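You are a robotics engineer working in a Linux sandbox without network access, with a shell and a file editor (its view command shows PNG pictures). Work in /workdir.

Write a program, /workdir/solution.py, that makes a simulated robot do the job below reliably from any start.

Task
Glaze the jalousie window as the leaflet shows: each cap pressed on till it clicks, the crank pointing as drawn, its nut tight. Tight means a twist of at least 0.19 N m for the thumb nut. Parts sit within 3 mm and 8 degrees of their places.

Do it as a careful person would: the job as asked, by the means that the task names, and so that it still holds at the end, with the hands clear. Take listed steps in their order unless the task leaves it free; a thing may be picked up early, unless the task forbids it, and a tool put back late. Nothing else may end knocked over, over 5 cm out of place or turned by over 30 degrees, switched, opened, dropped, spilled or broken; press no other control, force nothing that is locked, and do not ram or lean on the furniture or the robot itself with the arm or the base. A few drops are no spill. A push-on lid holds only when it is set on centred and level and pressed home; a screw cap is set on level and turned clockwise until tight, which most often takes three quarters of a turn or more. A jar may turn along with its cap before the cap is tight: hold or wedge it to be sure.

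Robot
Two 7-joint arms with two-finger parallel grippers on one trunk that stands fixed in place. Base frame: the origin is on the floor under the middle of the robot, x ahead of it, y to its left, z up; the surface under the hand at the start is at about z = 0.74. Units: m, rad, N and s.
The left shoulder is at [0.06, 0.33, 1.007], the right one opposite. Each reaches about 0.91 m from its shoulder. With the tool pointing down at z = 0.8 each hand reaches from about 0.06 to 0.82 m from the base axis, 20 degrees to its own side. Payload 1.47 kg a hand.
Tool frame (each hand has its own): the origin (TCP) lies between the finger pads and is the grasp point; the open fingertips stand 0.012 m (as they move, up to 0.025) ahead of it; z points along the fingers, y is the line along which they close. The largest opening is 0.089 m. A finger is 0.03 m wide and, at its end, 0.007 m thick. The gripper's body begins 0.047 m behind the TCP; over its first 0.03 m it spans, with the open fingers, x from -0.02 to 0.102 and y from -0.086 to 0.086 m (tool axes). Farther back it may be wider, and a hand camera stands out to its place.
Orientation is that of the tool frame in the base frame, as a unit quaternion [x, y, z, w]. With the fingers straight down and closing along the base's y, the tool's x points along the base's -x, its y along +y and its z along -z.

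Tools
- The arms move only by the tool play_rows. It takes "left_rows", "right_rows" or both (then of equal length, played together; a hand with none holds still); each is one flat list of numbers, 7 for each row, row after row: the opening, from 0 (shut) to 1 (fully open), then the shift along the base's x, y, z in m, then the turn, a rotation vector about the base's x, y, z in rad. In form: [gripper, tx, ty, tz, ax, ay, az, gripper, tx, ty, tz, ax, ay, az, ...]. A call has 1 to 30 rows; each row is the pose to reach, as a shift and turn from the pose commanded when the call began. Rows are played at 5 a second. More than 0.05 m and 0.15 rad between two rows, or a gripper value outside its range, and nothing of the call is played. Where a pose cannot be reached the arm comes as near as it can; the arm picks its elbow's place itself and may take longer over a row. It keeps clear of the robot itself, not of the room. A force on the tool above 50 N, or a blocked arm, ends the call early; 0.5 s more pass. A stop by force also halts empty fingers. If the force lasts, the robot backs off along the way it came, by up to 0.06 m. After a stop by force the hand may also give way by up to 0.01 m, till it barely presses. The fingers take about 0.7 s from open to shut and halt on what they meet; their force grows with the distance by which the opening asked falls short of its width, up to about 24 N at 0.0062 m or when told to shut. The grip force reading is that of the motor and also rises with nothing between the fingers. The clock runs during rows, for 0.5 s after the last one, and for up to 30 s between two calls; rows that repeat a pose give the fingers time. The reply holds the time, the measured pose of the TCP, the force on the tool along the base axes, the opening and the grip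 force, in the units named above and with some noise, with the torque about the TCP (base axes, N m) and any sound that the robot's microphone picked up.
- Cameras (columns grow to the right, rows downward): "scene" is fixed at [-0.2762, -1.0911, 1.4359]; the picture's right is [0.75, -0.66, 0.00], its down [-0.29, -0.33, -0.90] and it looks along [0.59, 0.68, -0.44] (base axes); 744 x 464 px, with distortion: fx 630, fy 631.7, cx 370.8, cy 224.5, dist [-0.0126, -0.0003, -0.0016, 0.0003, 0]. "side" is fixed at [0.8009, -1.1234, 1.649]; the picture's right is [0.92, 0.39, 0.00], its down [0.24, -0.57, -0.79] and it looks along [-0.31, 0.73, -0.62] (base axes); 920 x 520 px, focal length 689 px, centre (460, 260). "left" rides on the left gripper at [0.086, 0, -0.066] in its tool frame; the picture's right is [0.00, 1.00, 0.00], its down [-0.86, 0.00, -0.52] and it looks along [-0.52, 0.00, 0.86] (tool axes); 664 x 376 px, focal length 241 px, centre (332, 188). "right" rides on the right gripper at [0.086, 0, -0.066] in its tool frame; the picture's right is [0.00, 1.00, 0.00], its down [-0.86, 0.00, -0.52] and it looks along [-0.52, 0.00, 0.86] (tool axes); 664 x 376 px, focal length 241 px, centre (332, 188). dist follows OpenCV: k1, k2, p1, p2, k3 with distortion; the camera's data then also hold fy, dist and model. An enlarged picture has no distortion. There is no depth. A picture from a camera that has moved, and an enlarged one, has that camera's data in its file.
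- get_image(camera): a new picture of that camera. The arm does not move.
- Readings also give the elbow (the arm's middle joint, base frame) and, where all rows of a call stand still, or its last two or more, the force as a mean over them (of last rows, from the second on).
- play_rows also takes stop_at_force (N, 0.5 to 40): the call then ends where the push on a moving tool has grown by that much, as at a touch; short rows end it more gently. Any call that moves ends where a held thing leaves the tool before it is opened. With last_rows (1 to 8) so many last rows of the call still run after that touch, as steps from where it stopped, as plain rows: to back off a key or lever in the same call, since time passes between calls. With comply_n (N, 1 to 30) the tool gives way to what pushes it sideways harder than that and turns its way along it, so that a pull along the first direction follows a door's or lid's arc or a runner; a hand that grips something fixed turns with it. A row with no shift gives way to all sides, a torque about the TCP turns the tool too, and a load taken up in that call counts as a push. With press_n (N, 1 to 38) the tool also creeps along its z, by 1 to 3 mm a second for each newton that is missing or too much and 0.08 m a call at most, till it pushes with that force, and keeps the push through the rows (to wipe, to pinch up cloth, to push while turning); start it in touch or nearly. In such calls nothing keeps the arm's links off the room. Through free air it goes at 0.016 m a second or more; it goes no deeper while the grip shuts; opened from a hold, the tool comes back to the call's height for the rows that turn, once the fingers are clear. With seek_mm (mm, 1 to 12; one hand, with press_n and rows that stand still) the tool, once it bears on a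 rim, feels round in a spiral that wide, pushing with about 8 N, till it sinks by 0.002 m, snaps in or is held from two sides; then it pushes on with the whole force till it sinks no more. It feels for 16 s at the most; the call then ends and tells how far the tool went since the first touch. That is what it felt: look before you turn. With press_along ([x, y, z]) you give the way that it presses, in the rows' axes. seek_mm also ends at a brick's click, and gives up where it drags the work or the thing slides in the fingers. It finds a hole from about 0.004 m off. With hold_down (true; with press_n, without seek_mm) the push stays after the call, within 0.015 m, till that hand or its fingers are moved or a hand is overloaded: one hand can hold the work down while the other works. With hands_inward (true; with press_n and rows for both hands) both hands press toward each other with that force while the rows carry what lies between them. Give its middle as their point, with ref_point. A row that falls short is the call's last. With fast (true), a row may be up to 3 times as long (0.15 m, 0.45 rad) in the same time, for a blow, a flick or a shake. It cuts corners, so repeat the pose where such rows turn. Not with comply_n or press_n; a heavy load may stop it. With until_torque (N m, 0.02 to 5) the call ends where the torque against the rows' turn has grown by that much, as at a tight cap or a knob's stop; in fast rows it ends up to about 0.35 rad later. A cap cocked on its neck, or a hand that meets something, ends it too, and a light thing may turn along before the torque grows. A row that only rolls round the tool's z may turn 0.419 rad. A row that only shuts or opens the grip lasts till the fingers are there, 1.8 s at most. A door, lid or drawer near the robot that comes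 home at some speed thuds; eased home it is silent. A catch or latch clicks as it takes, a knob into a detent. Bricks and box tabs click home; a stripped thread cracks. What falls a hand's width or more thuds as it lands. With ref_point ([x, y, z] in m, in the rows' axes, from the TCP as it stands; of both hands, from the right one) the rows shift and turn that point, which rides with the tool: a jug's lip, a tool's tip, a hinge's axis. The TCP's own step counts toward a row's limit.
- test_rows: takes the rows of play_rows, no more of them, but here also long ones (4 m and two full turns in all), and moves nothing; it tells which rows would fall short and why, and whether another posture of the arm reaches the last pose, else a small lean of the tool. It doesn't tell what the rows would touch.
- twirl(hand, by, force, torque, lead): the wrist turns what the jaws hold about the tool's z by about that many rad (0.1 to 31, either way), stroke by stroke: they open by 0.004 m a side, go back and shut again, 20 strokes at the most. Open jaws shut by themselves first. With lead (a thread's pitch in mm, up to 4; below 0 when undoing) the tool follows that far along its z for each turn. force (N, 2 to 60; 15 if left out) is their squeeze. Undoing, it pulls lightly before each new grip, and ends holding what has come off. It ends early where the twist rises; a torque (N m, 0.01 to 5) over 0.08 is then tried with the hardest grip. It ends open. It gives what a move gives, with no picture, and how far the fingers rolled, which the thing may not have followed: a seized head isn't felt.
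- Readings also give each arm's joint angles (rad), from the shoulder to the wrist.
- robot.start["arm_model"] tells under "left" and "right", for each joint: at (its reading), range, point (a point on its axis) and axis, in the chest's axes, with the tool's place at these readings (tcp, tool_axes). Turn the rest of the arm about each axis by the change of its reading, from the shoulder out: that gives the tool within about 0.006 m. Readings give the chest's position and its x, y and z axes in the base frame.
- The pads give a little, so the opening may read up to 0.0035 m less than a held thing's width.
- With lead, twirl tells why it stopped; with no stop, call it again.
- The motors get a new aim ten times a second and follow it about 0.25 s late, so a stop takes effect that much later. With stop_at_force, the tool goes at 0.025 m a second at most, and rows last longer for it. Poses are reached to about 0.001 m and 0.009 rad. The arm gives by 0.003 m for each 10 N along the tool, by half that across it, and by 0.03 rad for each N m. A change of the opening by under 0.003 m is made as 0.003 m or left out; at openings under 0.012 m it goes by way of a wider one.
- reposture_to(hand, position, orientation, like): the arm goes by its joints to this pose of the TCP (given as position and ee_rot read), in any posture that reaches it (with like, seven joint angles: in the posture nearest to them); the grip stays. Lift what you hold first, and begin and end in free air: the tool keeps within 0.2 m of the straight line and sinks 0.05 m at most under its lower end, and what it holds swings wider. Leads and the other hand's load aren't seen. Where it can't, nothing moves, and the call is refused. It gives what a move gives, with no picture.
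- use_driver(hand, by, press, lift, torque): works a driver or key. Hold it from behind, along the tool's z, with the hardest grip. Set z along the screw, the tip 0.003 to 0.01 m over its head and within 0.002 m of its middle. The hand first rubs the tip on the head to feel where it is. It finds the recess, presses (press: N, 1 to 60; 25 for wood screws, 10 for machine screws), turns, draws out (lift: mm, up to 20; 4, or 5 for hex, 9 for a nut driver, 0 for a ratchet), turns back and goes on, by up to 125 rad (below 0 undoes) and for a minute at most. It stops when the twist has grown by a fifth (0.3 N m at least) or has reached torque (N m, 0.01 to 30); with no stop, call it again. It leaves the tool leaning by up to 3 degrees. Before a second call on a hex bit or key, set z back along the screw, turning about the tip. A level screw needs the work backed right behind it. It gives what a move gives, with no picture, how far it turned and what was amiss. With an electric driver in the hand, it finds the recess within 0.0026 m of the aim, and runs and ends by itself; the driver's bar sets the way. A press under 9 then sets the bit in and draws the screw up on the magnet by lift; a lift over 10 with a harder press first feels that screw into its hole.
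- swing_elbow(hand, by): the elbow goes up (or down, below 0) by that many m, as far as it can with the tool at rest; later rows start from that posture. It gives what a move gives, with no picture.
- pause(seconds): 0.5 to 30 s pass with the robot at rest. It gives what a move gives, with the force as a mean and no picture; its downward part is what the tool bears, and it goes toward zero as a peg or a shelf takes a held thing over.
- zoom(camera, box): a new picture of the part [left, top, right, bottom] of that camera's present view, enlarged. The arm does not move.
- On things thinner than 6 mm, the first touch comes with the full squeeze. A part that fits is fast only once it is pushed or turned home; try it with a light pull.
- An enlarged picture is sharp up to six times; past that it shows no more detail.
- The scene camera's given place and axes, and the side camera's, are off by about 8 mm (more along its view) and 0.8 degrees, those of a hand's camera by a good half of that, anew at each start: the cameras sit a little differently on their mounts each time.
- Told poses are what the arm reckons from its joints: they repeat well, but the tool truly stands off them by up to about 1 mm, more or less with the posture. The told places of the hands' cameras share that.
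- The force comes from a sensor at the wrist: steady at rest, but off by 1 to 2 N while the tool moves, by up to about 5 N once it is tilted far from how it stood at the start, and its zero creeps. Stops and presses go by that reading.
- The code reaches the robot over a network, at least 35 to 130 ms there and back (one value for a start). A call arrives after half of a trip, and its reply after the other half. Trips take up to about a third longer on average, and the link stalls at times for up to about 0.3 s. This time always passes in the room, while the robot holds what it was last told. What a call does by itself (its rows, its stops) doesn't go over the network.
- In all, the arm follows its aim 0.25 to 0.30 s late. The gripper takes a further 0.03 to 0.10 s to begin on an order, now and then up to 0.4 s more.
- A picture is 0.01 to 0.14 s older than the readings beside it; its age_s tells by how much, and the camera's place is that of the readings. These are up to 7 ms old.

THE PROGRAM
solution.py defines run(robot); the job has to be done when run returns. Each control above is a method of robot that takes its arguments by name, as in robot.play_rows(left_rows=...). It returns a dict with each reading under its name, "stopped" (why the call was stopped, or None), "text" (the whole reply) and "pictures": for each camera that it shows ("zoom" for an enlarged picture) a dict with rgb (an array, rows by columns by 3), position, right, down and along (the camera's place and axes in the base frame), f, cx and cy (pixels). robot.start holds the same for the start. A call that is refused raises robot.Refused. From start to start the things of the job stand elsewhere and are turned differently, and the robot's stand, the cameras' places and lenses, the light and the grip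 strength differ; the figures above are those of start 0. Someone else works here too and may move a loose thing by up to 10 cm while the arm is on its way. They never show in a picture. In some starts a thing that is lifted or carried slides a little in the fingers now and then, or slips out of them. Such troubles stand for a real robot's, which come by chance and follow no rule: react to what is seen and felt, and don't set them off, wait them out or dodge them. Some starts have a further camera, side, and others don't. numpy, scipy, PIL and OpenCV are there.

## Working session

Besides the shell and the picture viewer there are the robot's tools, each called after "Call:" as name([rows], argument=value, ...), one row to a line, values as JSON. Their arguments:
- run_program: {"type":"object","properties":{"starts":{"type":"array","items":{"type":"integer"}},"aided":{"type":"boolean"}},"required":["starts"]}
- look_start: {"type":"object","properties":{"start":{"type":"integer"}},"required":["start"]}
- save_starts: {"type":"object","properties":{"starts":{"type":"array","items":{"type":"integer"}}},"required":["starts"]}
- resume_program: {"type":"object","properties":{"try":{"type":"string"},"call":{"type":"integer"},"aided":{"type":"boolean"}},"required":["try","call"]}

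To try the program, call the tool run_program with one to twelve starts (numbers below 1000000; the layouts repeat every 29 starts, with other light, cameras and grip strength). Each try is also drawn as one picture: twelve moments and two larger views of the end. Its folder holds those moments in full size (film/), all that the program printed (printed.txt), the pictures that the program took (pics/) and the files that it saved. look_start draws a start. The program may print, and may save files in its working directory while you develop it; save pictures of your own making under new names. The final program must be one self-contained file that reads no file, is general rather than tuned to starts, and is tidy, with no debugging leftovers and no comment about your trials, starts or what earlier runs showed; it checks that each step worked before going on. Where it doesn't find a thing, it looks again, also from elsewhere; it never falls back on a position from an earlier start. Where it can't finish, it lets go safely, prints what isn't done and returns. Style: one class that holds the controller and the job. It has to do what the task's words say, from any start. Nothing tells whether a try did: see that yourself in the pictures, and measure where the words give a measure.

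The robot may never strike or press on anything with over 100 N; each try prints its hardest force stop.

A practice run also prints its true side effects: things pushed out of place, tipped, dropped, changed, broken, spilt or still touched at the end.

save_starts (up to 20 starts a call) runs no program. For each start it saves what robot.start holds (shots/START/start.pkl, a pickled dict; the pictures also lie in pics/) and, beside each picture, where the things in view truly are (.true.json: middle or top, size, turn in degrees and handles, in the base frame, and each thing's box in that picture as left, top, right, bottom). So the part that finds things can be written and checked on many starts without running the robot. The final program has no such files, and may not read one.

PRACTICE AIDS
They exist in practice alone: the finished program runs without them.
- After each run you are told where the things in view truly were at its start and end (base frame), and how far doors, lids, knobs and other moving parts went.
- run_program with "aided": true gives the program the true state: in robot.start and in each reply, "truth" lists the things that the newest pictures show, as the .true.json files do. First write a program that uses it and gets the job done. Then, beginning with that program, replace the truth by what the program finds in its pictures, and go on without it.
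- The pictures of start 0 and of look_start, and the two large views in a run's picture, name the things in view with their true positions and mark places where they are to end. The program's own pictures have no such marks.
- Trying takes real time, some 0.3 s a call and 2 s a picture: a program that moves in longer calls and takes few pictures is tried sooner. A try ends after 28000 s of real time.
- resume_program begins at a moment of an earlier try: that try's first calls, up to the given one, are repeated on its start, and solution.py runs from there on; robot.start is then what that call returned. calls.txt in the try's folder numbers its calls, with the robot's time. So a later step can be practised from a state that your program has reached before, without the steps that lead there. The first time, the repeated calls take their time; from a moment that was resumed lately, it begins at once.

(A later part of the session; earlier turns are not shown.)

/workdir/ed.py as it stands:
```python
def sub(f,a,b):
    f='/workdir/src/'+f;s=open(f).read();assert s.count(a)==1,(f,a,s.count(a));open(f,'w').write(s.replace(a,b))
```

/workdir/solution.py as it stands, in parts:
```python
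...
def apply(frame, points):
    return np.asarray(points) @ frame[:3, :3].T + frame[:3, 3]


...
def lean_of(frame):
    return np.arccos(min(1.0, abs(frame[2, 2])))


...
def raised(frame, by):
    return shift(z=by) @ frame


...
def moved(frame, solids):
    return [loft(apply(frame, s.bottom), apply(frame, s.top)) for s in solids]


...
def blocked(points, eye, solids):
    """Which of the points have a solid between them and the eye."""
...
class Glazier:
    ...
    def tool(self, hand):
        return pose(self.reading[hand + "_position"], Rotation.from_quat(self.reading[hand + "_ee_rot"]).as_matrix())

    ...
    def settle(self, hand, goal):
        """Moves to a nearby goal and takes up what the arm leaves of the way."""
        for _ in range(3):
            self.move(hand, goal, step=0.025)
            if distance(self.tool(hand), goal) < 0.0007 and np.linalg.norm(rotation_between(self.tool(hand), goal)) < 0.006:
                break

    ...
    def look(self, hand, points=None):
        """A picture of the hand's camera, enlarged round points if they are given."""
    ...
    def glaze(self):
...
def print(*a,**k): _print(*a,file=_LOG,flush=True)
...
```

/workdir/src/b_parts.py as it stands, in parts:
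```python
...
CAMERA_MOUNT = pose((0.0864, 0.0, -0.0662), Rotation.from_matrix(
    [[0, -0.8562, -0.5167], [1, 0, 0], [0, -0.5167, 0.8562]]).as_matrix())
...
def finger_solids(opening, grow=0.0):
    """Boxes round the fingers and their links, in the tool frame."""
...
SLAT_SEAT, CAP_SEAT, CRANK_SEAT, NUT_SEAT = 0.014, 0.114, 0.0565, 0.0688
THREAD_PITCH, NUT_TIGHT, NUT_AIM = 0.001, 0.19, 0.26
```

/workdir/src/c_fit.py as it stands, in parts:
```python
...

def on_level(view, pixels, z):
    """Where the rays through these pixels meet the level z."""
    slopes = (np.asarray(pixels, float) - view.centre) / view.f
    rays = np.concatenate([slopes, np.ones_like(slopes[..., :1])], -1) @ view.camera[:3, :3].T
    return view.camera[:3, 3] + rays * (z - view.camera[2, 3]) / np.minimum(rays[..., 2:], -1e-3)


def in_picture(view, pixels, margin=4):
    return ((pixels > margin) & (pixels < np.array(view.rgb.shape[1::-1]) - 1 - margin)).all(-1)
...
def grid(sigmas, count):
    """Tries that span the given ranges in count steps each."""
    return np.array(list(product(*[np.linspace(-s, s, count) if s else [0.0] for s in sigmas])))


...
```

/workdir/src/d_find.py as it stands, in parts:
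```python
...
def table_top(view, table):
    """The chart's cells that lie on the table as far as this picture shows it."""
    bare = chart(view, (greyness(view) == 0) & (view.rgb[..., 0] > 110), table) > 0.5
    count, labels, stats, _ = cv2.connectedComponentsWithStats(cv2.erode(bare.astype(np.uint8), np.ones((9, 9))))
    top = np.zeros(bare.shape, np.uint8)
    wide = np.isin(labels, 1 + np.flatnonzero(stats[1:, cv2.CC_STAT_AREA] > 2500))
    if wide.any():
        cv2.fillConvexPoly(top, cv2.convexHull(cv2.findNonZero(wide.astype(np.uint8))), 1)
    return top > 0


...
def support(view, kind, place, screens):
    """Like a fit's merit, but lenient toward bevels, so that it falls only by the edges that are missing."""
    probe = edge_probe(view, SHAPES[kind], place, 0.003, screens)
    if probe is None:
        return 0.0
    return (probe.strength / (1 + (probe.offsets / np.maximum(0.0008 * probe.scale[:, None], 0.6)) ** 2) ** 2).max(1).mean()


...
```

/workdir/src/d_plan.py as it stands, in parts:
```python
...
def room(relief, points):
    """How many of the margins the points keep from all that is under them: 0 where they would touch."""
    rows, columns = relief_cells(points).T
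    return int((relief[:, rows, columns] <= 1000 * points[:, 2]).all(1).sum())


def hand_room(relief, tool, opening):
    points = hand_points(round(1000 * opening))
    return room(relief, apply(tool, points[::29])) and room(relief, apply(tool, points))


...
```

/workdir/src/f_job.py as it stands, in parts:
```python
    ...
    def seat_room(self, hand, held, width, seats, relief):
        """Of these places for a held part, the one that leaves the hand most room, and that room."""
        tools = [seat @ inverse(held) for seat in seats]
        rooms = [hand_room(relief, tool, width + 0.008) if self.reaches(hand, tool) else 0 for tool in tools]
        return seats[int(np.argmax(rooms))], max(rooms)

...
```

Call:
run_program(starts=[149,117,125,119,145,146,150,152,153,154,157,158])

```text
start 149: the program ran to its end; ended at 761 s after 537 calls; force stops 0; side effects: none; picture: runs/052_start149/film.png
truly, at the start (base frame, m): green slat middle [0.66, 0.47, 0.798], turned -93.0 degrees; green slat middle [0.656, 0.39, 0.798], turned -93.0 degrees; frosted slat middle [0.661, 0.51, 0.798], turned -93.0 degrees; frosted slat middle [0.658, 0.43, 0.798], turned -93.0 degrees; window crank middle [0.611, 0.045, 0.757], turned 28.0 degrees; clip cap middle [0.508, -0.305, 0.748], turned 171.0 degrees; clip cap middle [0.463, -0.381, 0.748], turned 136.0 degrees; clip cap middle [0.606, -0.18, 0.748], turned -83.0 degrees; clip cap middle [0.552, -0.081, 0.748], turned -101.0 degrees; clip cap middle [0.558, -0.239, 0.748], turned 145.0 degrees; clip cap middle [0.482, -0.172, 0.748], turned 81.0 degrees; clip cap middle [0.677, -0.358, 0.748], turned 73.0 degrees; clip cap middle [0.567, -0.468, 0.748], turned 87.0 degrees; thumb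 nut middle [0.666, -0.079, 0.747], turned 85.0 degrees
truly, at the end (base frame, m): green slat middle [0.566, 0.17, 0.804], turned -90.0 degrees; green slat middle [0.565, 0.259, 0.804], turned -90.0 degrees; frosted slat middle [0.565, -0.008, 0.804], turned -90.0 degrees; frosted slat middle [0.565, 0.081, 0.804], turned -90.0 degrees; window crank middle [0.485, -0.1, 0.813], turned -30.0 degrees; clip cap middle [0.671, -0.007, 0.863], turned 90.0 degrees; clip cap middle [0.671, 0.171, 0.863], turned 90.0 degrees; clip cap middle [0.459, 0.171, 0.863], turned -90.0 degrees; clip cap middle [0.459, 0.082, 0.863], turned -90.0 degrees; clip cap middle [0.671, 0.26, 0.863], turned 90.0 degrees; clip cap middle [0.459, -0.007, 0.863], turned 90.0 degrees; clip cap middle [0.671, 0.082, 0.863], turned 90.0 degrees; clip cap middle [0.459, 0.26, 0.863], turned 90.0 degrees; thumb nut middle [0.46, -0.085, 0.815], turned 92.0 degrees; slat holder middle [0.659, 0.45, 0.76], turned -93.0 degrees
real 1061

start 117: the program ran to its end; ended at 835 s after 568 calls; force stops 0; side effects: none; picture: runs/052_start117/film.png
truly, at the start (base frame, m): green slat middle [0.559, 0.491, 0.798], turned -113.0 degrees; green slat middle [0.527, 0.417, 0.798], turned -113.0 degrees; frosted slat middle [0.575, 0.527, 0.798], turned -113.0 degrees; frosted slat middle [0.543, 0.454, 0.798], turned -113.0 degrees; window crank middle [0.465, 0.207, 0.757], turned 173.0 degrees; clip cap middle [0.413, -0.024, 0.748], turned 153.0 degrees; clip cap middle [0.662, -0.294, 0.748], turned -124.0 degrees; clip cap middle [0.506, 0.081, 0.748], turned 70.0 degrees; clip cap middle [0.31, -0.155, 0.748], turned 55.0 degrees; clip cap middle [0.442, -0.219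, 0.748], turned 173.0 degrees; clip cap middle [0.586, -0.181, 0.748], turned -4.0 degrees; clip cap middle [0.569, -0.001, 0.748], turned -89.0 degrees; clip cap middle [0.684, -0.249, 0.748], turned 158.0 degrees; thumb nut middle [0.302, -0.234, 0.747], turned -103.0 degrees
truly, at the end (base frame, m): green slat middle [0.415, 0.22, 0.804], turned -90.0 degrees; green slat middle [0.415, 0.309, 0.804], turned -90.0 degrees; frosted slat middle [0.416, 0.042, 0.804], turned -90.0 degrees; frosted slat middle [0.415, 0.131, 0.804], turned -90.0 degrees; window crank middle [0.335, -0.05, 0.813], turned -31.0 degrees; clip cap middle [0.521, 0.132, 0.863], turned 90.0 degrees; clip cap middle [0.309, 0.221, 0.863], turned 90.0 degrees; clip cap middle [0.521, 0.043, 0.863], turned 90.0 degrees; clip cap middle [0.309, 0.043, 0.863], turned -90.0 degrees; clip cap middle [0.309, 0.31, 0.863], turned -90.0 degrees; clip cap middle [0.521, 0.31, 0.863], turned 90.0 degrees; clip cap middle [0.309, 0.132, 0.863], turned -90.0 degrees; clip cap middle [0.521, 0.221, 0.863], turned 90.0 degrees; thumb nut middle [0.31, -0.035, 0.815], turned -129.0 degrees; slat holder middle [0.55, 0.472, 0.76], turned -113.0 degrees
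real 1124

start 125: the program ran to its end; ended at 753 s after 529 calls; force stops 0; side effects: none; picture: runs/052_start125/film.png
truly, at the start (base frame, m): green slat middle [0.6, 0.304, 0.798], turned -98.0 degrees; green slat middle [0.589, 0.225, 0.798], turned -98.0 degrees; frosted slat middle [0.605, 0.344, 0.798], turned -98.0 degrees; frosted slat middle [0.595, 0.264, 0.798], turned -98.0 degrees; window crank middle [0.731, -0.314, 0.757], turned -75.0 degrees; clip cap middle [0.425, -0.36, 0.748], turned 148.0 degrees; clip cap middle [0.572, -0.318, 0.748], turned -27.0 degrees; clip cap middle [0.476, -0.371, 0.748], turned -167.0 degrees; clip cap middle [0.674, -0.371, 0.748], turned 140.0 degrees; clip cap middle [0.821, -0.39, 0.748], turned -14.0 degrees; clip cap middle [0.669, -0.436, 0.748], turned -108.0 degrees; clip cap middle [0.397, -0.293, 0.748], turned 74.0 degrees; clip cap middle [0.589, -0.432, 0.748], turned 91.0 degrees; thumb nut middle [0.589, -0.239, 0.747], turned -17.0 degrees
truly, at the end (base frame, m): green slat middle [0.566, 0.02, 0.804], turned -90.0 degrees; green slat middle [0.566, 0.109, 0.804], turned -90.0 degrees; frosted slat middle [0.566, -0.158, 0.804], turned -90.0 degrees; frosted slat middle [0.565, -0.068, 0.804], turned -90.0 degrees; window crank middle [0.485, -0.25, 0.813], turned -31.0 degrees; clip cap middle [0.459, 0.11, 0.863], turned 89.0 degrees; clip cap middle [0.671, -0.068, 0.863], turned -90.0 degrees; clip cap middle [0.671, -0.157, 0.863], turned -91.0 degrees; clip cap middle [0.671, 0.021, 0.863], turned 90.0 degrees; clip cap middle [0.459, 0.021, 0.863], turned -90.0 degrees; clip cap middle [0.671, 0.11, 0.863], turned -91.0 degrees; clip cap middle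 [0.459, -0.157, 0.863], turned 90.0 degrees; clip cap middle [0.459, -0.068, 0.863], turned 90.0 degrees; thumb nut middle [0.46, -0.235, 0.815], turned -35.0 degrees
real 1047

start 119: the program ran to its end; ended at 870 s after 576 calls; force stops 0; side effects: none; picture: runs/052_start119/film.png
truly, at the start (base frame, m): green slat middle [0.529, 0.464, 0.798], turned -97.0 degrees; green slat middle [0.519, 0.384, 0.798], turned -97.0 degrees; frosted slat middle [0.534, 0.503, 0.798], turned -97.0 degrees; frosted slat middle [0.524, 0.424, 0.798], turned -97.0 degrees; window crank middle [0.632, 0.106, 0.757], turned 38.0 degrees; clip cap middle [0.737, -0.049, 0.748], turned -58.0 degrees; clip cap middle [0.54, -0.167, 0.748], turned 18.0 degrees; clip cap middle [0.771, -0.097, 0.748], turned 126.0 degrees; clip cap middle [0.649, -0.209, 0.748], turned -11.0 degrees; clip cap middle [0.54, 0.029, 0.748], turned 117.0 degrees; clip cap middle [0.489, -0.012, 0.748], turned -52.0 degrees; clip cap middle [0.643, -0.051, 0.748], turned 18.0 degrees; clip cap middle [0.488, -0.208, 0.748], turned -143.0 degrees; thumb nut middle [0.579, -0.283, 0.747], turned 138.0 degrees
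truly, at the end (base frame, m): green slat middle [0.566, 0.171, 0.804], turned -90.0 degrees; green slat middle [0.565, 0.26, 0.804], turned -90.0 degrees; frosted slat middle [0.566, -0.007, 0.804], turned -90.0 degrees; frosted slat middle [0.566, 0.082, 0.804], turned -90.0 degrees; window crank middle [0.485, -0.1, 0.813], turned -31.0 degrees; clip cap middle [0.459, -0.007, 0.863], turned -91.0 degrees; clip cap middle [0.459, 0.26, 0.863], turned -90.0 degrees; clip cap middle [0.671, 0.082, 0.863], turned 90.0 degrees; clip cap middle [0.459, 0.171, 0.863], turned 90.0 degrees; clip cap middle [0.671, -0.007, 0.863], turned 90.0 degrees; clip cap middle [0.459, 0.082, 0.863], turned -91.0 degrees; clip cap middle [0.671, 0.171, 0.863], turned -90.0 degrees; clip cap middle [0.671, 0.26, 0.863], turned -90.0 degrees; thumb nut middle [0.46, -0.085, 0.815], turned 116.0 degrees; slat holder middle [0.526, 0.444, 0.76], turned -97.0 degrees
real 1146

start 145: the program ran to its end; ended at 724 s after 510 calls; force stops 0; side effects: none; picture: runs/052_start145/film.png
truly, at the start (base frame, m): green slat middle [0.49, 0.353, 0.798], turned -105.0 degrees; green slat middle [0.469, 0.276, 0.798], turned -105.0 degrees; frosted slat middle [0.501, 0.392, 0.798], turned -105.0 degrees; frosted slat middle [0.48, 0.315, 0.798], turned -105.0 degrees; window crank middle [0.346, -0.29, 0.757], turned -8.0 degrees; clip cap middle [0.43, -0.057, 0.748], turned -169.0 degrees; clip cap middle [0.469, 0.018, 0.748], turned 69.0 degrees; clip cap middle [0.664, -0.385, 0.748], turned 147.0 degrees; clip cap middle [0.573, -0.29, 0.748], turned 19.0 degrees; clip cap middle [0.379, -0.396, 0.748], turned -85.0 degrees; clip cap middle [0.525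, -0.263, 0.748], turned -26.0 degrees; clip cap middle [0.518, -0.022, 0.748], turned -7.0 degrees; clip cap middle [0.642, -0.029, 0.748], turned -114.0 degrees; thumb nut middle [0.545, -0.527, 0.747], turned -17.0 degrees; slat holder middle [0.485, 0.334, 0.76], turned -105.0 degrees
truly, at the end (base frame, m): green slat middle [0.466, 0.072, 0.804], turned -90.0 degrees; green slat middle [0.465, 0.16, 0.804], turned -90.0 degrees; frosted slat middle [0.466, -0.107, 0.804], turned -90.0 degrees; frosted slat middle [0.465, -0.018, 0.804], turned -90.0 degrees; window crank middle [0.385, -0.2, 0.813], turned -30.0 degrees; clip cap middle [0.359, -0.018, 0.863], turned 90.0 degrees; clip cap middle [0.359, 0.071, 0.863], turned 89.0 degrees; clip cap middle [0.571, 0.16, 0.863], turned 90.0 degrees; clip cap middle [0.571, 0.071, 0.863], turned 89.0 degrees; clip cap middle [0.571, -0.107, 0.863], turned -90.0 degrees; clip cap middle [0.359, 0.16, 0.863], turned -91.0 degrees; clip cap middle [0.571, -0.018, 0.863], turned -90.0 degrees; clip cap middle [0.359, -0.107, 0.863], turned -90.0 degrees; thumb nut middle [0.36, -0.185, 0.815], turned -34.0 degrees; slat holder middle [0.485, 0.334, 0.76], turned -105.0 degrees
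real 1049

start 146: the program ran to its end; ended at 763 s after 532 calls; force stops 0; side effects: none; picture: runs/052_start146/film.png
truly, at the start (base frame, m): green slat middle [0.559, 0.49, 0.798], turned -113.0 degrees; green slat middle [0.527, 0.417, 0.798], turned -113.0 degrees; frosted slat middle [0.575, 0.527, 0.798], turned -113.0 degrees; frosted slat middle [0.543, 0.454, 0.798], turned -113.0 degrees; window crank middle [0.465, 0.207, 0.757], turned 173.0 degrees; clip cap middle [0.413, -0.024, 0.748], turned 153.0 degrees; clip cap middle [0.662, -0.294, 0.748], turned -124.0 degrees; clip cap middle [0.506, 0.081, 0.748], turned 70.0 degrees; clip cap middle [0.31, -0.155, 0.748], turned 55.0 degrees; clip cap middle [0.442, -0.219, 0.748], turned 173.0 degrees; clip cap middle [0.586, -0.181, 0.748], turned -4.0 degrees; clip cap middle [0.569, -0.002, 0.748], turned -89.0 degrees; clip cap middle [0.684, -0.249, 0.748], turned 158.0 degrees; thumb nut middle [0.302, -0.234, 0.747], turned -103.0 degrees
truly, at the end (base frame, m): green slat middle [0.416, 0.221, 0.804], turned -90.0 degrees; green slat middle [0.416, 0.31, 0.804], turned -90.0 degrees; frosted slat middle [0.415, 0.042, 0.804], turned -90.0 degrees; frosted slat middle [0.415, 0.131, 0.804], turned -90.0 degrees; window crank middle [0.335, -0.05, 0.813], turned -31.0 degrees; clip cap middle [0.309, 0.221, 0.863], turned 90.0 degrees; clip cap middle [0.521, 0.132, 0.863], turned -90.0 degrees; clip cap middle [0.309, 0.132, 0.863], turned 90.0 degrees; clip cap middle [0.309, 0.31, 0.863], turned 90.0 degrees; clip cap middle [0.521, 0.31, 0.863], turned -90.0 degrees; clip cap middle [0.521, 0.043, 0.863], turned -90.0 degrees; clip cap middle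 [0.309, 0.043, 0.863], turned -90.0 degrees; clip cap middle [0.521, 0.221, 0.863], turned 90.0 degrees; thumb nut middle [0.31, -0.035, 0.815], turned -121.0 degrees; slat holder middle [0.551, 0.472, 0.76], turned -113.0 degrees
real 1097

start 150: the program ran to its end; ended at 795 s after 541 calls; force stops 0; side effects: none; picture: runs/052_start150/film.png
truly, at the start (base frame, m): green slat middle [0.554, 0.463, 0.798], turned -85.0 degrees; green slat middle [0.561, 0.383, 0.798], turned -85.0 degrees; frosted slat middle [0.551, 0.503, 0.798], turned -85.0 degrees; frosted slat middle [0.558, 0.423, 0.798], turned -85.0 degrees; window crank middle [0.718, -0.195, 0.757], turned -82.0 degrees; clip cap middle [0.495, 0.136, 0.748], turned -17.0 degrees; clip cap middle [0.478, -0.476, 0.748], turned -44.0 degrees; clip cap middle [0.726, -0.317, 0.748], turned 13.0 degrees; clip cap middle [0.493, -0.088, 0.748], turned 110.0 degrees; clip cap middle [0.451, -0.302, 0.748], turned 72.0 degrees; clip cap middle [0.598, -0.123, 0.748], turned 25.0 degrees; clip cap middle [0.46, -0.029, 0.748], turned 73.0 degrees; clip cap middle [0.771, -0.257, 0.748], turned -66.0 degrees; thumb nut middle [0.585, -0.247, 0.747], turned -56.0 degrees; slat holder middle [0.556, 0.443, 0.76], turned -85.0 degrees
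truly, at the end (base frame, m): green slat middle [0.516, 0.12, 0.804], turned -90.0 degrees; green slat middle [0.515, 0.209, 0.804], turned -90.0 degrees; frosted slat middle [0.516, -0.058, 0.804], turned -90.0 degrees; frosted slat middle [0.515, 0.031, 0.804], turned -90.0 degrees; window crank middle [0.435, -0.15, 0.813], turned -30.0 degrees; clip cap middle [0.621, 0.21, 0.863], turned -90.0 degrees; clip cap middle [0.621, 0.121, 0.863], turned -90.0 degrees; clip cap middle [0.621, 0.032, 0.863], turned 90.0 degrees; clip cap middle [0.409, 0.032, 0.863], turned 90.0 degrees; clip cap middle [0.409, 0.121, 0.863], turned -89.0 degrees; clip cap middle [0.409, -0.057, 0.863], turned 90.0 degrees; clip cap middle [0.409, 0.21, 0.863], turned 90.0 degrees; clip cap middle [0.621, -0.057, 0.863], turned -91.0 degrees; thumb nut middle [0.41, -0.135, 0.815], turned -70.0 degrees; slat holder middle [0.556, 0.443, 0.76], turned -85.0 degrees
real 1065

start 152: the program ran to its end; ended at 697 s after 502 calls; force stops 0; side effects: none; picture: runs/052_start152/film.png
truly, at the start (base frame, m): green slat middle [0.402, 0.341, 0.798], turned -91.0 degrees; green slat middle [0.4, 0.261, 0.798], turned -91.0 degrees; frosted slat middle [0.402, 0.381, 0.798], turned -91.0 degrees; frosted slat middle [0.401, 0.301, 0.798], turned -91.0 degrees; window crank middle [0.657, -0.53, 0.757], turned 31.0 degrees; clip cap middle [0.443, 0.079, 0.748], turned 159.0 degrees; clip cap middle [0.671, -0.107, 0.748], turned -128.0 degrees; clip cap middle [0.45, -0.374, 0.748], turned 130.0 degrees; clip cap middle [0.595, -0.369, 0.748], turned -164.0 degrees; clip cap middle [0.615, -0.226, 0.748], turned 170.0 degrees; clip cap middle [0.528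, -0.519, 0.748], turned -109.0 degrees; clip cap middle [0.385, -0.253, 0.748], turned -15.0 degrees; clip cap middle [0.659, -0.3, 0.748], turned 102.0 degrees; thumb nut middle [0.463, -0.156, 0.747], turned 120.0 degrees; slat holder middle [0.401, 0.321, 0.76], turned -91.0 degrees
truly, at the end (base frame, m): green slat middle [0.466, 0.071, 0.804], turned -90.0 degrees; green slat middle [0.465, 0.16, 0.804], turned -90.0 degrees; frosted slat middle [0.466, -0.107, 0.804], turned -90.0 degrees; frosted slat middle [0.465, -0.018, 0.804], turned -90.0 degrees; window crank middle [0.385, -0.2, 0.813], turned -31.0 degrees; clip cap middle [0.359, 0.16, 0.863], turned 89.0 degrees; clip cap middle [0.359, -0.018, 0.863], turned -90.0 degrees; clip cap middle [0.571, 0.16, 0.863], turned -90.0 degrees; clip cap middle [0.571, -0.018, 0.863], turned -90.0 degrees; clip cap middle [0.359, -0.107, 0.863], turned 90.0 degrees; clip cap middle [0.571, -0.107, 0.863], turned -90.0 degrees; clip cap middle [0.359, 0.071, 0.863], turned -91.0 degrees; clip cap middle [0.571, 0.071, 0.863], turned 90.0 degrees; thumb nut middle [0.36, -0.185, 0.815], turned 105.0 degrees; slat holder middle [0.401, 0.324, 0.76], turned -92.0 degrees
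real 1003

start 153: the program ran to its end; ended at 906 s after 625 calls; force stops 0; side effects: none; picture: runs/052_start153/film.png
truly, at the start (base frame, m): green slat middle [0.469, 0.346, 0.798], turned -69.0 degrees; green slat middle [0.497, 0.271, 0.798], turned -69.0 degrees; frosted slat middle [0.455, 0.384, 0.798], turned -69.0 degrees; frosted slat middle [0.483, 0.309, 0.798], turned -69.0 degrees; window crank middle [0.532, -0.169, 0.757], turned -162.0 degrees; clip cap middle [0.572, -0.531, 0.748], turned -11.0 degrees; clip cap middle [0.756, -0.41, 0.748], turned -75.0 degrees; clip cap middle [0.607, -0.261, 0.748], turned -138.0 degrees; clip cap middle [0.3, -0.217, 0.748], turned 133.0 degrees; clip cap middle [0.506, -0.058, 0.748], turned -98.0 degrees; clip cap middle [0.436, -0.014, 0.748], turned -105.0 degrees; clip cap middle [0.468, -0.114, 0.748], turned -84.0 degrees; clip cap middle [0.549, -0.252, 0.748], turned -76.0 degrees; thumb nut middle [0.411, -0.092, 0.747], turned -179.0 degrees; slat holder middle [0.476, 0.327, 0.76], turned -69.0 degrees
truly, at the end (base frame, m): green slat middle [0.466, 0.072, 0.804], turned -90.0 degrees; green slat middle [0.466, 0.16, 0.804], turned -90.0 degrees; frosted slat middle [0.465, -0.106, 0.804], turned -90.0 degrees; frosted slat middle [0.465, -0.017, 0.804], turned -90.0 degrees; window crank middle [0.385, -0.2, 0.813], turned -31.0 degrees; clip cap middle [0.571, 0.16, 0.863], turned 89.0 degrees; clip cap middle [0.571, -0.018, 0.863], turned -90.0 degrees; clip cap middle [0.571, 0.071, 0.863], turned 90.0 degrees; clip cap middle [0.359, -0.107, 0.863], turned 91.0 degrees; clip cap middle [0.571, -0.107, 0.863], turned -90.0 degrees; clip cap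 middle [0.359, 0.071, 0.863], turned 90.0 degrees; clip cap middle [0.359, 0.16, 0.863], turned -90.0 degrees; clip cap middle [0.359, -0.018, 0.863], turned -90.0 degrees; thumb nut middle [0.36, -0.185, 0.815], turned 80.0 degrees; slat holder middle [0.475, 0.329, 0.76], turned -69.0 degrees
real 1261

start 154: the program ran to its end; ended at 784 s after 514 calls; force stops 0; side effects: none; picture: runs/052_start154/film.png
truly, at the start (base frame, m): green slat middle [0.6, 0.304, 0.798], turned -98.0 degrees; green slat middle [0.589, 0.225, 0.798], turned -98.0 degrees; frosted slat middle [0.605, 0.344, 0.798], turned -98.0 degrees; frosted slat middle [0.595, 0.264, 0.798], turned -98.0 degrees; window crank middle [0.731, -0.314, 0.757], turned -75.0 degrees; clip cap middle [0.425, -0.36, 0.748], turned 148.0 degrees; clip cap middle [0.572, -0.318, 0.748], turned -27.0 degrees; clip cap middle [0.476, -0.371, 0.748], turned -167.0 degrees; clip cap middle [0.674, -0.371, 0.748], turned 140.0 degrees; clip cap middle [0.821, -0.39, 0.748], turned -14.0 degrees; clip cap middle [0.669, -0.436, 0.748], turned -108.0 degrees; clip cap middle [0.397, -0.293, 0.748], turned 74.0 degrees; clip cap middle [0.589, -0.432, 0.748], turned 91.0 degrees; thumb nut middle [0.589, -0.239, 0.747], turned -17.0 degrees; slat holder middle [0.597, 0.284, 0.76], turned -98.0 degrees
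truly, at the end (base frame, m): green slat middle [0.566, 0.021, 0.804], turned -90.0 degrees; green slat middle [0.565, 0.11, 0.804], turned -90.0 degrees; frosted slat middle [0.566, -0.157, 0.804], turned -90.0 degrees; frosted slat middle [0.566, -0.068, 0.804], turned -90.0 degrees; window crank middle [0.485, -0.25, 0.813], turned -31.0 degrees; clip cap middle [0.459, -0.068, 0.863], turned 90.0 degrees; clip cap middle [0.671, -0.068, 0.863], turned -89.0 degrees; clip cap middle [0.459, 0.021, 0.863], turned 89.0 degrees; clip cap middle [0.671, 0.11, 0.863], turned 90.0 degrees; clip cap middle [0.671, -0.157, 0.863], turned -90.0 degrees; clip cap middle [0.671, 0.021, 0.863], turned -90.0 degrees; clip cap middle [0.459, 0.11, 0.863], turned 90.0 degrees; clip cap middle [0.459, -0.157, 0.863], turned 91.0 degrees; thumb nut middle [0.46, -0.235, 0.815], turned -33.0 degrees
real 1102

start 157: the program ran to its end; ended at 815 s after 571 calls; force stops 0; side effects: none; picture: runs/052_start157/film.png
truly, at the start (base frame, m): green slat middle [0.472, 0.613, 0.798], turned -79.0 degrees; green slat middle [0.488, 0.534, 0.798], turned -79.0 degrees; frosted slat middle [0.464, 0.652, 0.798], turned -79.0 degrees; frosted slat middle [0.48, 0.573, 0.798], turned -79.0 degrees; window crank middle [0.542, -0.322, 0.757], turned -53.0 degrees; clip cap middle [0.59, 0.086, 0.748], turned -3.0 degrees; clip cap middle [0.514, -0.214, 0.748], turned -14.0 degrees; clip cap middle [0.48, -0.133, 0.748], turned -62.0 degrees; clip cap middle [0.509, 0.161, 0.748], turned 58.0 degrees; clip cap middle [0.54, -0.116, 0.748], turned 99.0 degrees; clip cap middle [0.677, 0.25, 0.748], turned 95.0 degrees; clip cap middle [0.514, 0.114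, 0.748], turned -57.0 degrees; clip cap middle [0.745, -0.083, 0.748], turned 30.0 degrees; thumb nut middle [0.485, -0.019, 0.747], turned -12.0 degrees; slat holder middle [0.476, 0.593, 0.76], turned -79.0 degrees
truly, at the end (base frame, m): green slat middle [0.515, 0.32, 0.804], turned -90.0 degrees; green slat middle [0.515, 0.41, 0.804], turned -90.0 degrees; frosted slat middle [0.515, 0.142, 0.804], turned -90.0 degrees; frosted slat middle [0.516, 0.232, 0.804], turned -90.0 degrees; window crank middle [0.435, 0.05, 0.813], turned -31.0 degrees; clip cap middle [0.621, 0.143, 0.863], turned -90.0 degrees; clip cap middle [0.621, 0.232, 0.863], turned 90.0 degrees; clip cap middle [0.621, 0.41, 0.863], turned -90.0 degrees; clip cap middle [0.409, 0.143, 0.863], turned -90.0 degrees; clip cap middle [0.621, 0.321, 0.863], turned 90.0 degrees; clip cap middle [0.409, 0.41, 0.863], turned 90.0 degrees; clip cap middle [0.409, 0.232, 0.863], turned -90.0 degrees; clip cap middle [0.409, 0.321, 0.863], turned 90.0 degrees; thumb nut middle [0.41, 0.065, 0.815], turned -26.0 degrees; slat holder middle [0.476, 0.593, 0.76], turned -79.0 degrees
real 1116

start 158: the program ran to its end; ended at 827 s after 553 calls; force stops 0; side effects: none; picture: runs/052_start158/film.png
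truly, at the start (base frame, m): green slat middle [0.58, 0.388, 0.798], turned -89.0 degrees; green slat middle [0.582, 0.308, 0.798], turned -89.0 degrees; frosted slat middle [0.579, 0.428, 0.798], turned -89.0 degrees; frosted slat middle [0.581, 0.348, 0.798], turned -89.0 degrees; window crank middle [0.704, -0.337, 0.757], turned -130.0 degrees; clip cap middle [0.691, -0.154, 0.748], turned -4.0 degrees; clip cap middle [0.596, 0.017, 0.748], turned 82.0 degrees; clip cap middle [0.613, -0.407, 0.748], turned 169.0 degrees; clip cap middle [0.596, -0.298, 0.748], turned -154.0 degrees; clip cap middle [0.596, -0.077, 0.748], turned -89.0 degrees; clip cap middle [0.578, -0.184, 0.748], turned -131.0 degrees; clip cap middle [0.661, -0.026, 0.748], turned 155.0 degrees; clip cap middle [0.754, -0.526, 0.748], turned -47.0 degrees; thumb nut middle [0.49, -0.392, 0.747], turned -120.0 degrees
truly, at the end (base frame, m): green slat middle [0.616, 0.07, 0.804], turned -90.0 degrees; green slat middle [0.616, 0.16, 0.804], turned -90.0 degrees; frosted slat middle [0.615, -0.107, 0.804], turned -90.0 degrees; frosted slat middle [0.616, -0.018, 0.804], turned -90.0 degrees; window crank middle [0.535, -0.2, 0.813], turned -30.0 degrees; clip cap middle [0.509, -0.107, 0.863], turned -90.0 degrees; clip cap middle [0.509, 0.071, 0.863], turned 90.0 degrees; clip cap middle [0.721, -0.107, 0.863], turned 90.0 degrees; clip cap middle [0.721, -0.018, 0.863], turned -90.0 degrees; clip cap middle [0.509, -0.018, 0.863], turned -90.0 degrees; clip cap middle [0.509, 0.16, 0.863], turned -90.0 degrees; clip cap middle [0.721, 0.16, 0.863], turned -90.0 degrees; clip cap middle [0.721, 0.071, 0.863], turned -90.0 degrees; thumb nut middle [0.51, -0.185, 0.815], turned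 -112.0 degrees; slat holder middle [0.58, 0.368, 0.76], turned -89.0 degrees
real 1104
```

```bash
cd /workdir; W=150 ./sm 052; grep -h "until_torque': 0.26" runs/052_start149/log.txt | cut -c1-200 | head
```

```text
### 052_start117  == the_thumb_nut: call 565 t=828 real=1120
far cap 1: a cap is no longer where it lay
The window is glazed.
### 052_start119  == the_thumb_nut: call 573 t=863 real=1143
The window is glazed.
### 052_start125  == the_thumb_nut: call 526 t=747 real=1041
The window is glazed.
### 052_start145  == the_thumb_nut: call 507 t=718 real=1045
The window is glazed.
### 052_start146  == the_thumb_nut: call 529 t=757 real=1094
The window is glazed.
### 052_start149  == the_thumb_nut: call 534 t=755 real=1057
far cap 2: a cap is no longer where it lay
The window is glazed.
### 052_start150  == the_thumb_nut: call 538 t=790 real=1062
The window is glazed.
### 052_start152  == the_thumb_nut: call 496 t=692 real=1000
The window is glazed.
### 052_start153  == the_thumb_nut: call 622 t=900 real=1258
 [449] t=629.7 play_rows {'fast': True} STOP stopped in row 7 (right hand): the held thing left the tool ['heard: thud']
the crank: the crank slipped from the fingers
 [467] t=656.1 play_rows {'fast': True} STOP stopped in row 15 (right hand): the held thing left the tool ['heard: thud']
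the crank: the crank slipped from the fingers
The window is glazed.
### 052_start154  == the_thumb_nut: call 511 t=779 real=1100
far cap 1: a cap is no longer where it lay
the crank: the crank does not go on
The window is glazed.
### 052_start157  == the_thumb_nut: call 568 t=809 real=1112
clearing the frame: a cap is no longer where it lay
The window is glazed.
### 052_start158  == the_thumb_nut: call 550 t=820 real=1100
The window is glazed.
   [519] t=739.1 play_rows {'until_torque': 0.26} STOP stopped in row 10 (right hand): the torque grew by the amount asked; the commanded pose is now the measured one []
   [526] t=746.9 play_rows {'until_torque': 0.26} STOP stopped in row 9 (right hand): the torque grew by the amount asked; the commanded pose is now the measured one []
   [531] t=753.2 play_rows {'until_torque': 0.26} STOP stopped in row 9 (right hand): the torque grew by the amount asked; the commanded pose is now the measured one []
```

```bash
cd /workdir; grep -B16 -A22 "does not go on" runs/052_start154/log.txt | sed -e 's/; the commanded pose.*got//' | cut -c1-220
```

```text
   [366] lower to -4.0 f3 -> 4.0 [ 0.5 -0.3  4.  -0.1 -0.1 -0.1] [0.1, 0.4, 0.5] STOP
   [367] t=527.5 play_rows {'press_n': 16, 'seek_mm': 3, 'press_along': [0, 0, -1]} STOP stopped in row 8 (right hand): it sank and bears again, or is held from two sides; the commanded pose is now the measured one ['hea
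   fit#377 [370] confirm m0.66 n92 d [ 0.2  0.5  3.7 -0.7  2.7  0.7]
== near_cap_4: call 370 t=529 real=862
 take [370] ready crank lie 0 skew 0 floor 2 at [ 723.4 -285.4  -75. ] right cost 1.6 pitch 20 slide 0 w 24 open 38 head 105
   fit#378 [373] fit_lying m0.54 n192 d [ 0.8 -0.4  0.1 -0.  -0.   0.1]
   lifted t= 540.1 21.5 20.3 [0.3, 0.9, 0.3]
   [382] REPOSTURE [-0.007, -0.442, -0.199, 2.22, -0.019, 1.016, -0.192]
   fit#379 [384] sight_frame m0.38 n224 d [-0.2 -0.1 -1.4 -0.1  0.1  0. ]
   fit#380 [385] check_load m0.24 n162 d [-1.8 -0.1 -1.8  0.   0.9  0.4]
   fit#381 [385] aim m0.43 n203 d [ 0.8  0.6  0.   0.  -0.  -0. ]
   [388] t=558.6 play_rows {'stop_at_force': 3} STOP stopped in row 25 (right hand): the force on the tool changed by as much as was asked []
   [388] lower to -4.0 f3 -> 4.6 [-0.5 -0.3  4.6 -0.1  0.1 -0.1] [0.0, 0.6, 1.1] STOP
   [389] t=567.9 play_rows {'press_n': 10, 'seek_mm': 3, 'press_along': [0, 0, -1]} STOP stopped in row 8 (right hand): it sank and bears again, or is held from two sides; the commanded pose is now the measured one []
   [390] t=576.6 play_rows {'press_n': 10, 'seek_mm': 3, 'press_along': [0, 0, -1]} STOP stopped in row 8 (right hand): it sank and bears again, or is held from two sides; the commanded pose is now the measured one []
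   [391] t=583.4 play_rows {'press_n': 10, 'seek_mm': 3, 'press_along': [0, 0, -1]} STOP stopped in row 8 (right hand): it sank and bears again, or is held from two sides; the commanded pose is now the measured one []
the crank: the crank does not go on
   fit#382 [395] sight_frame m0.39 n230 d [-0.4  0.2 -1.3 -0.1  0.1  0. ]
   fit#383 [396] check_load m0.33 n175 d [-0.9  0.  -1.  -0.6  3.7  0.1]
   fit#384 [396] aim m0.45 n211 d [ 0.9  0.6  0.   0.  -0.  -0. ]
   [399] t=597.0 play_rows {'stop_at_force': 3} STOP stopped in row 23 (right hand): the force on the tool changed by as much as was asked []
   [399] lower to -4.0 f3 -> 5.5 [-0.1 -0.4  5.5 -0.1 -0.1 -0.4] [-0.2, 0.1, -0.2] STOP
   [400] t=606.0 play_rows {'press_n': 10, 'seek_mm': 3, 'press_along': [0, 0, -1]} STOP stopped in row 8 (right hand): it sank and bears again, or is held from two sides; the commanded pose is now the measured one []
   fit#385 [403] confirm m0.44 n218 d [ 0.2  1.   3.2 -2.2  5.1  0.1]
== the_crank: call 403 t=608 real=937
 take [403] ready nut lie 0 skew 0 floor 4 at [ 510.9 -316.     1.6] right cost 0.2 pitch 0 slide 0 w 25 open 39 head -88
   fit#386 [407] fit_lying m0.48 n104 d [-0.5  1.5  0.1  0.   0.  -5.6]
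   lifted t= 622.4 24.4 20.0 [0.3, 0.4, -0.1]
   fit#387 [416] sight_frame m0.28 n196 d [-0.5  1.4 -0.9  0.  -0.  -0.1]
   fit#388 [417] check_load m0.29 n104 d [-2.4  0.   0.1 -0.   0.3  0. ]
   fit#389 [417] aim m0.46 n43 d [ 0.5  0.1  0.  -0.   0.   0. ]
   [420] t=629.0 play_rows {'stop_at_force': 3} STOP stopped in row 6 (right hand): the force on the tool changed by as much as was asked []
   [420] lower to -4.0 f3 -> 13.9 [ 0.2 -0.3 13.9 -0.3 -0.1 -0.3] [-0.2, 0.2, 0.5] STOP
   [421] t=634.7 play_rows {'press_n': 6, 'seek_mm': 3, 'press_along': [0, 0, -1]} STOP stopped in row 8 (right hand): it sank and bears again, or is held from two sides; the commanded pose is now the measured one []
   fit#390 [424] confirm m0.23 n104 d [ 0.6  0.2  1.4 -0.5  0.7  0. ]
   [483] t=734.2 play_rows {'until_torque': 0.08} STOP stopped in row 8 (right hand): the torque grew by the amount asked; the commanded pose is now the measured one []
   [488] t=744.0 play_rows {'until_torque': 0.26} STOP stopped in row 13 (right hand): the torque grew by the amount asked; the commanded pose is now the measured one []
   [508] t=777.4 play_rows {'until_torque': 0.21} STOP stopped in row 3 (right hand): the torque grew by the amount asked; the commanded pose is now the measured one []
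   fit#391 [511] confirm m0.49 n104 d [ 1.   1.8  1.9 -0.9 -0.1 -0. ]
```

```bash
cd /workdir; grep -B8 -A14 "crank slipped" runs/052_start153/log.txt | sed -e 's/; the commanded pose.*got//' | cut -c1-200
```

```text
   [434] lower to -4.0 f3 -> 3.6 [0.2 0.3 3.6 0.2 0.  0.2] [0.3, -0.2, 0.3] STOP
   [435] t=615.6 play_rows {'press_n': 16, 'seek_mm': 3, 'press_along': [0, 0, -1]} STOP stopped in row 8 (right hand): it sank and bears again, or is held from two sides; the commanded pose is now th
   fit#378 [438] confirm m0.76 n92 d [ 0.2  0.5  3.4 -0.8  2.6  0.6]
== near_cap_4: call 438 t=617 real=962
 take [438] ready crank lie 0 skew 0 floor 2 at [ 379.6 -375.1   94.2] right cost 0.2 pitch 20 slide 0 w 24 open 38 head -86
   fit#379 [441] fit_lying m0.53 n194 d [-0.6  1.   0.2  0.   0.  -0. ]
   lifted t= 627.8 24.3 21.7 [0.4, 0.1, -0.1]
   [449] t=629.7 play_rows {'fast': True} STOP stopped in row 7 (right hand): the held thing left the tool; the commanded pose is now the measured one ['heard: thud']
the crank: the crank slipped from the fingers
   fit#380 [454] sight_frame m0.31 n660 d [ 0.2  0.1 -1.8 -0.1 -0.1 -0. ]
   part#381 crank lie 0 [ 385.7 -419.2  740.2] yaw 99 7.6s
   part#382 nut lie 0 [ 489.2 -265.9  740.1] yaw 6 1.8s
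 take [456] ready crank lie 0 skew 0 floor 2 at [ 385.7 -419.2   98.6] right cost 0.1 pitch 20 slide 0 w 24 open 38 head -81
   fit#383 [459] fit_lying m0.56 n194 d [-0.1  1.5  0.1  0.   0.   0. ]
   lifted t= 652.6 24.3 21.5 [0.5, 0.0, -0.2]
   [467] t=656.1 play_rows {'fast': True} STOP stopped in row 15 (right hand): the held thing left the tool; the commanded pose is now the measured one ['heard: thud']
the crank: the crank slipped from the fingers
   fit#384 [472] sight_frame m0.36 n600 d [ 1.3  0.5  0.3 -0.  -0.1 -0. ]
   part#385 crank lie 5 [ 376.4 -325.5  755.7] yaw 5 6.7s
   part#386 nut lie 0 [ 487.8 -265.3  740.1] yaw 2 1.6s
 take [474] any crank lie 5 skew 0 floor 2 at [ 376.4 -325.5  -25.7] right cost -4.0 pitch 0 slide 0 w 22 open 40 head 5
   fit#387 [477] fit_lying m0.42 n172 d [ 0.7 -0.3  0.1  0.  -0.   1.3]
   lifted t= 678.1 24.3 21.9 [0.0, -0.3, -0.3]
   [486] t=688.1 play_rows {'stop_at_force': 2.5} STOP stopped in row 25 (right hand): the force on the tool changed by as much as was asked []
   [486] lower to -8.0 f2.5 -> -6.0 [-0.2 -0.4 -6.   0.   0.2 -0. ] [0.0, 0.3, 0.7] STOP
   [489] test: right hand would fall short: row 6 (row 6: joint 2, 4 at its end (1 is at the shoulder); short by 0.035 m and 0.209 rad; no clear posture reaches the last pose from here; it does with t
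   [491] REPOSTURE [-0.003, -0.445, -0.202, 2.22, -0.019, 1.016, -0.197]
   [492] t=697.4 play_rows {'fast': True}   ['right hand out of reach, approached as far as the arm can: row 6 (row 6: joint 2 at its end (1 is at the shoulder); short by 0.009 m and 0.0 rad)']
   fit#388 [494] sight_frame m0.48 n290 d [ 0.1  0.6  0.4  0.  -0.  -0. ]
   part#389 crank lie 0 [ 356.8 -360.5  740.1] yaw 25 6.7s
 take [495] ready crank lie 0 skew 0 floor 2 at [ 356.8 -360.5   25.4] right cost 0.6 pitch 10 slide 0 w 24 open 38 head 25
```

```bash
cd /workdir; cat > src/g_run.py <<'E'


def run(robot):
    Glazier(robot).glaze()
E
cat > final.sh <<'E'
#!/bin/bash
cd /workdir; cat src/[a-g]_*.py > solution.py; python3 -c "exec(open('/workdir/solution.py').read())" && wc -l solution.py
E
chmod +x final.sh; ./final.sh; python3 -m pyflakes solution.py 2>&1 | head; python3 - <<'E'
import ast,re,collections
src=open('/workdir/solution.py').read();T=ast.parse(src)
defs=[]
for n in T.body:
    if isinstance(n,(ast.FunctionDef,ast.ClassDef)):
        defs.append(n.name)
        if isinstance(n,ast.ClassDef): defs+=[m.name for m in n.body if isinstance(m,ast.FunctionDef)]
    elif isinstance(n,ast.Assign):
        defs+=[x.id for t in n.targets for x in ast.walk(t) if isinstance(x,ast.Name)]
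    elif isinstance(n,(ast.Import,ast.ImportFrom)): defs+=[a.asname or a.name for a in n.names]
use=collections.Counter()
for n in ast.walk(T):
    if isinstance(n,ast.Name) and isinstance(n.ctx,ast.Load): use[n.id]+=1
    if isinstance(n,ast.Attribute) and isinstance(n.ctx,ast.Load): use[n.attr]+=1
print('unused',[d for d in defs if not use[d]])
print('dups',[d for d,c in collections.Counter(defs).items() if c>1])
# unused locals / args
for f in ast.walk(T):
    if isinstance(f,ast.FunctionDef):
        st={x.id for x in ast.walk(f) if isinstance(x,ast.Name) and isinstance(x.ctx,ast.Store)}|{a.arg for a in f.args.args}
        ld={x.id for x in ast.walk(f) if isinstance(x,ast.Name) and isinstance(x.ctx,ast.Load)}
        u=st-ld-{'_','self'}
        if u:print(f.name,u)
# record fields never read
kw={k.arg for n in ast.walk(T) if isinstance(n,ast.Call) and getattr(n.func,'id','')=='Record' for k in n.keywords if k.arg}
print('fields',[k for k in kw if not any(isinstance(n,ast.Attribute) and n.attr==k and isinstance(n.ctx,ast.Load) for n in ast.walk(T))])
print('long',[(i+1,len(l)) for i,l in enumerate(src.split('\n')) if len(l)>130])
E
```

```text
1842 solution.py
python3.13: No module named pyflakes
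unused ['THREAD_PITCH', 'on_level', '__init__', 'run']
dups []
table_top {'count'}
fields ['index']
long [(672, 134), (770, 131), (833, 132), (1297, 131), (1326, 131), (1343, 132), (1608, 133)]
```

```bash
cd /workdir; for n in 672 770 833 1297 1326 1343 1608; do sed -n ${n}p solution.py; done; grep -n "index=index\|\.index" solution.py
```

```text
    return sorted(fits, key=lambda f: 0.06 * (lean_of(f.place) > 1) - support(view, kind, f.place, screens) * min(1, f.seen / enough))
                    yield grasp(x, heading, pitch, 0, 0.0025, width, cost + 60 * x + 5 * abs(skew), skew, width + 0.04 * abs(skew))
    stances = [*product([0], (0, -20, 20, 40), (0, -18, 18)), *product((0, -0.03, 0.03), (-6, 6), [0]), (-0.03, 0, 0), (0.03, 0, 0)]
                    if room(relief, apply(middle, patch)) and self.seat_room(hand, part.held, part.width, [place], relief)[1] >= 3:
        hovers = [p for p in (raised(tool, h) for h in (0.035, 0.06, 0.09, 0.12, 0.16)) if hand_room(relief, p, plan.opening) >= 3]
        self.settle(hand, raised(tool, 0.035 if hand_room(relief, tool, plan.opening) >= 3 else self.tool(hand)[2, 3] - tool[2, 3]))
        view = self.look(hand, np.vstack([*(corners + offset for offset in grid([0.006] * 3, 2)), tip + grid([0.018, 0.018, 0], 2)]))
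395:    return Record(view=view, index=index, points=shape.points[index], pixels=pixels, across=across, scale=scale,
```

```bash
cd /workdir; python3 - <<'E'
from ed import sub
sub('b_parts.py','THREAD_PITCH, NUT_TIGHT, NUT_AIM = 0.001, 0.19, 0.26','NUT_TIGHT, NUT_AIM = 0.19, 0.26')
sub('c_fit.py','''def on_level(view, pixels, z):
    """Where the rays through these pixels meet the level z."""
    slopes = (np.asarray(pixels, float) - view.centre) / view.f
    rays = np.concatenate([slopes, np.ones_like(slopes[..., :1])], -1) @ view.camera[:3, :3].T
    return view.camera[:3, 3] + rays * (z - view.camera[2, 3]) / np.minimum(rays[..., 2:], -1e-3)


''','')
sub('c_fit.py','Record(view=view, index=index, points','Record(view=view, points')
sub('d_find.py','count, labels, stats, _ = cv2.connectedComponentsWithStats','_, labels, stats, _ = cv2.connectedComponentsWithStats')
sub('d_find.py','''    return sorted(fits, key=lambda f: 0.06 * (lean_of(f.place) > 1) - support(view, kind, f.place, screens) * min(1, f.seen / enough))''',
'''    return sorted(fits, key=lambda f: 0.06 * (lean_of(f.place) > 1)
                  - support(view, kind, f.place, screens) * min(1, f.seen / enough))''')
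sub('d_plan.py','''cost + 60 * x + 5 * abs(skew), skew, width + 0.04 * abs(skew))''','''cost + 60 * x + 5 * abs(skew),
                                skew, width + 0.04 * abs(skew))''')
sub('d_plan.py','''*product((0, -0.03, 0.03), (-6, 6), [0]), (-0.03, 0, 0), (0.03, 0, 0)]''','''*product((0, -0.03, 0.03), (-6, 6), [0]),
               (-0.03, 0, 0), (0.03, 0, 0)]''')
sub('f_job.py','''                    if room(relief, apply(middle, patch)) and self.seat_room(hand, part.held, part.width, [place], relief)[1] >= 3:''',
'''                    if (room(relief, apply(middle, patch))
                            and self.seat_room(hand, part.held, part.width, [place], relief)[1] >= 3):''')
sub('f_job.py','''        hovers = [p for p in (raised(tool, h) for h in (0.035, 0.06, 0.09, 0.12, 0.16)) if hand_room(relief, p, plan.opening) >= 3]
        clear = [p for p in hovers if blocked(points, (p @ CAMERA_MOUNT)[:3, 3],
                                              screens + moved(p, finger_solids(plan.opening, 0.003))).mean() < 0.2]
''','''        fingers = finger_solids(plan.opening, 0.003)
        clear = [p for p in (raised(tool, height) for height in (0.035, 0.06, 0.09, 0.12, 0.16))
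                 if hand_room(relief, p, plan.opening) >= 3
                 and blocked(points, (p @ CAMERA_MOUNT)[:3, 3], screens + moved(p, fingers)).mean() < 0.2]
''')
sub('f_job.py','''        self.settle(hand, raised(tool, 0.035 if hand_room(relief, tool, plan.opening) >= 3 else self.tool(hand)[2, 3] - tool[2, 3]))
''','''        roomy = hand_room(relief, tool, plan.opening) >= 3
        self.settle(hand, raised(tool, 0.035 if roomy else self.tool(hand)[2, 3] - tool[2, 3]))
''')
sub('f_job.py','''        view = self.look(hand, np.vstack([*(corners + offset for offset in grid([0.006] * 3, 2)), tip + grid([0.018, 0.018, 0], 2)]))
''','''        view = self.look(hand, np.vstack([*(corners + offset for offset in grid([0.006] * 3, 2)),
                                          tip + grid([0.018, 0.018, 0], 2)]))
''')
E
export OMP_NUM_THREADS=1 OPENBLAS_NUM_THREADS=1; python3 smoke.py 2 2>&1 | tail -3; ./final.sh; cp solution.py old/final_v1.py; grep -n "open(\|import \|print(" solution.py
```

```text
  set down crank right [-0.131 -0.325]
The window is glazed.
2 calls 230
1842 solution.py
6:from contextlib import suppress
7:from functools import lru_cache, partial
8:from itertools import islice, product
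9:from types import SimpleNamespace as Record
11:import cv2
12:import numpy as np
13:from scipy.spatial.transform import Rotation
1562:                print(f"{slip}; it may have dropped into its slot")
1635:            print(f"{slip}; it may have dropped into place")
1821:                print(f"{task}: {trouble}")
1837:                print(f"clearing the hands: {trouble}")
1838:        print("Not done: " + ", ".join(task for task, _ in steps) if steps else "The window is glazed.")
```

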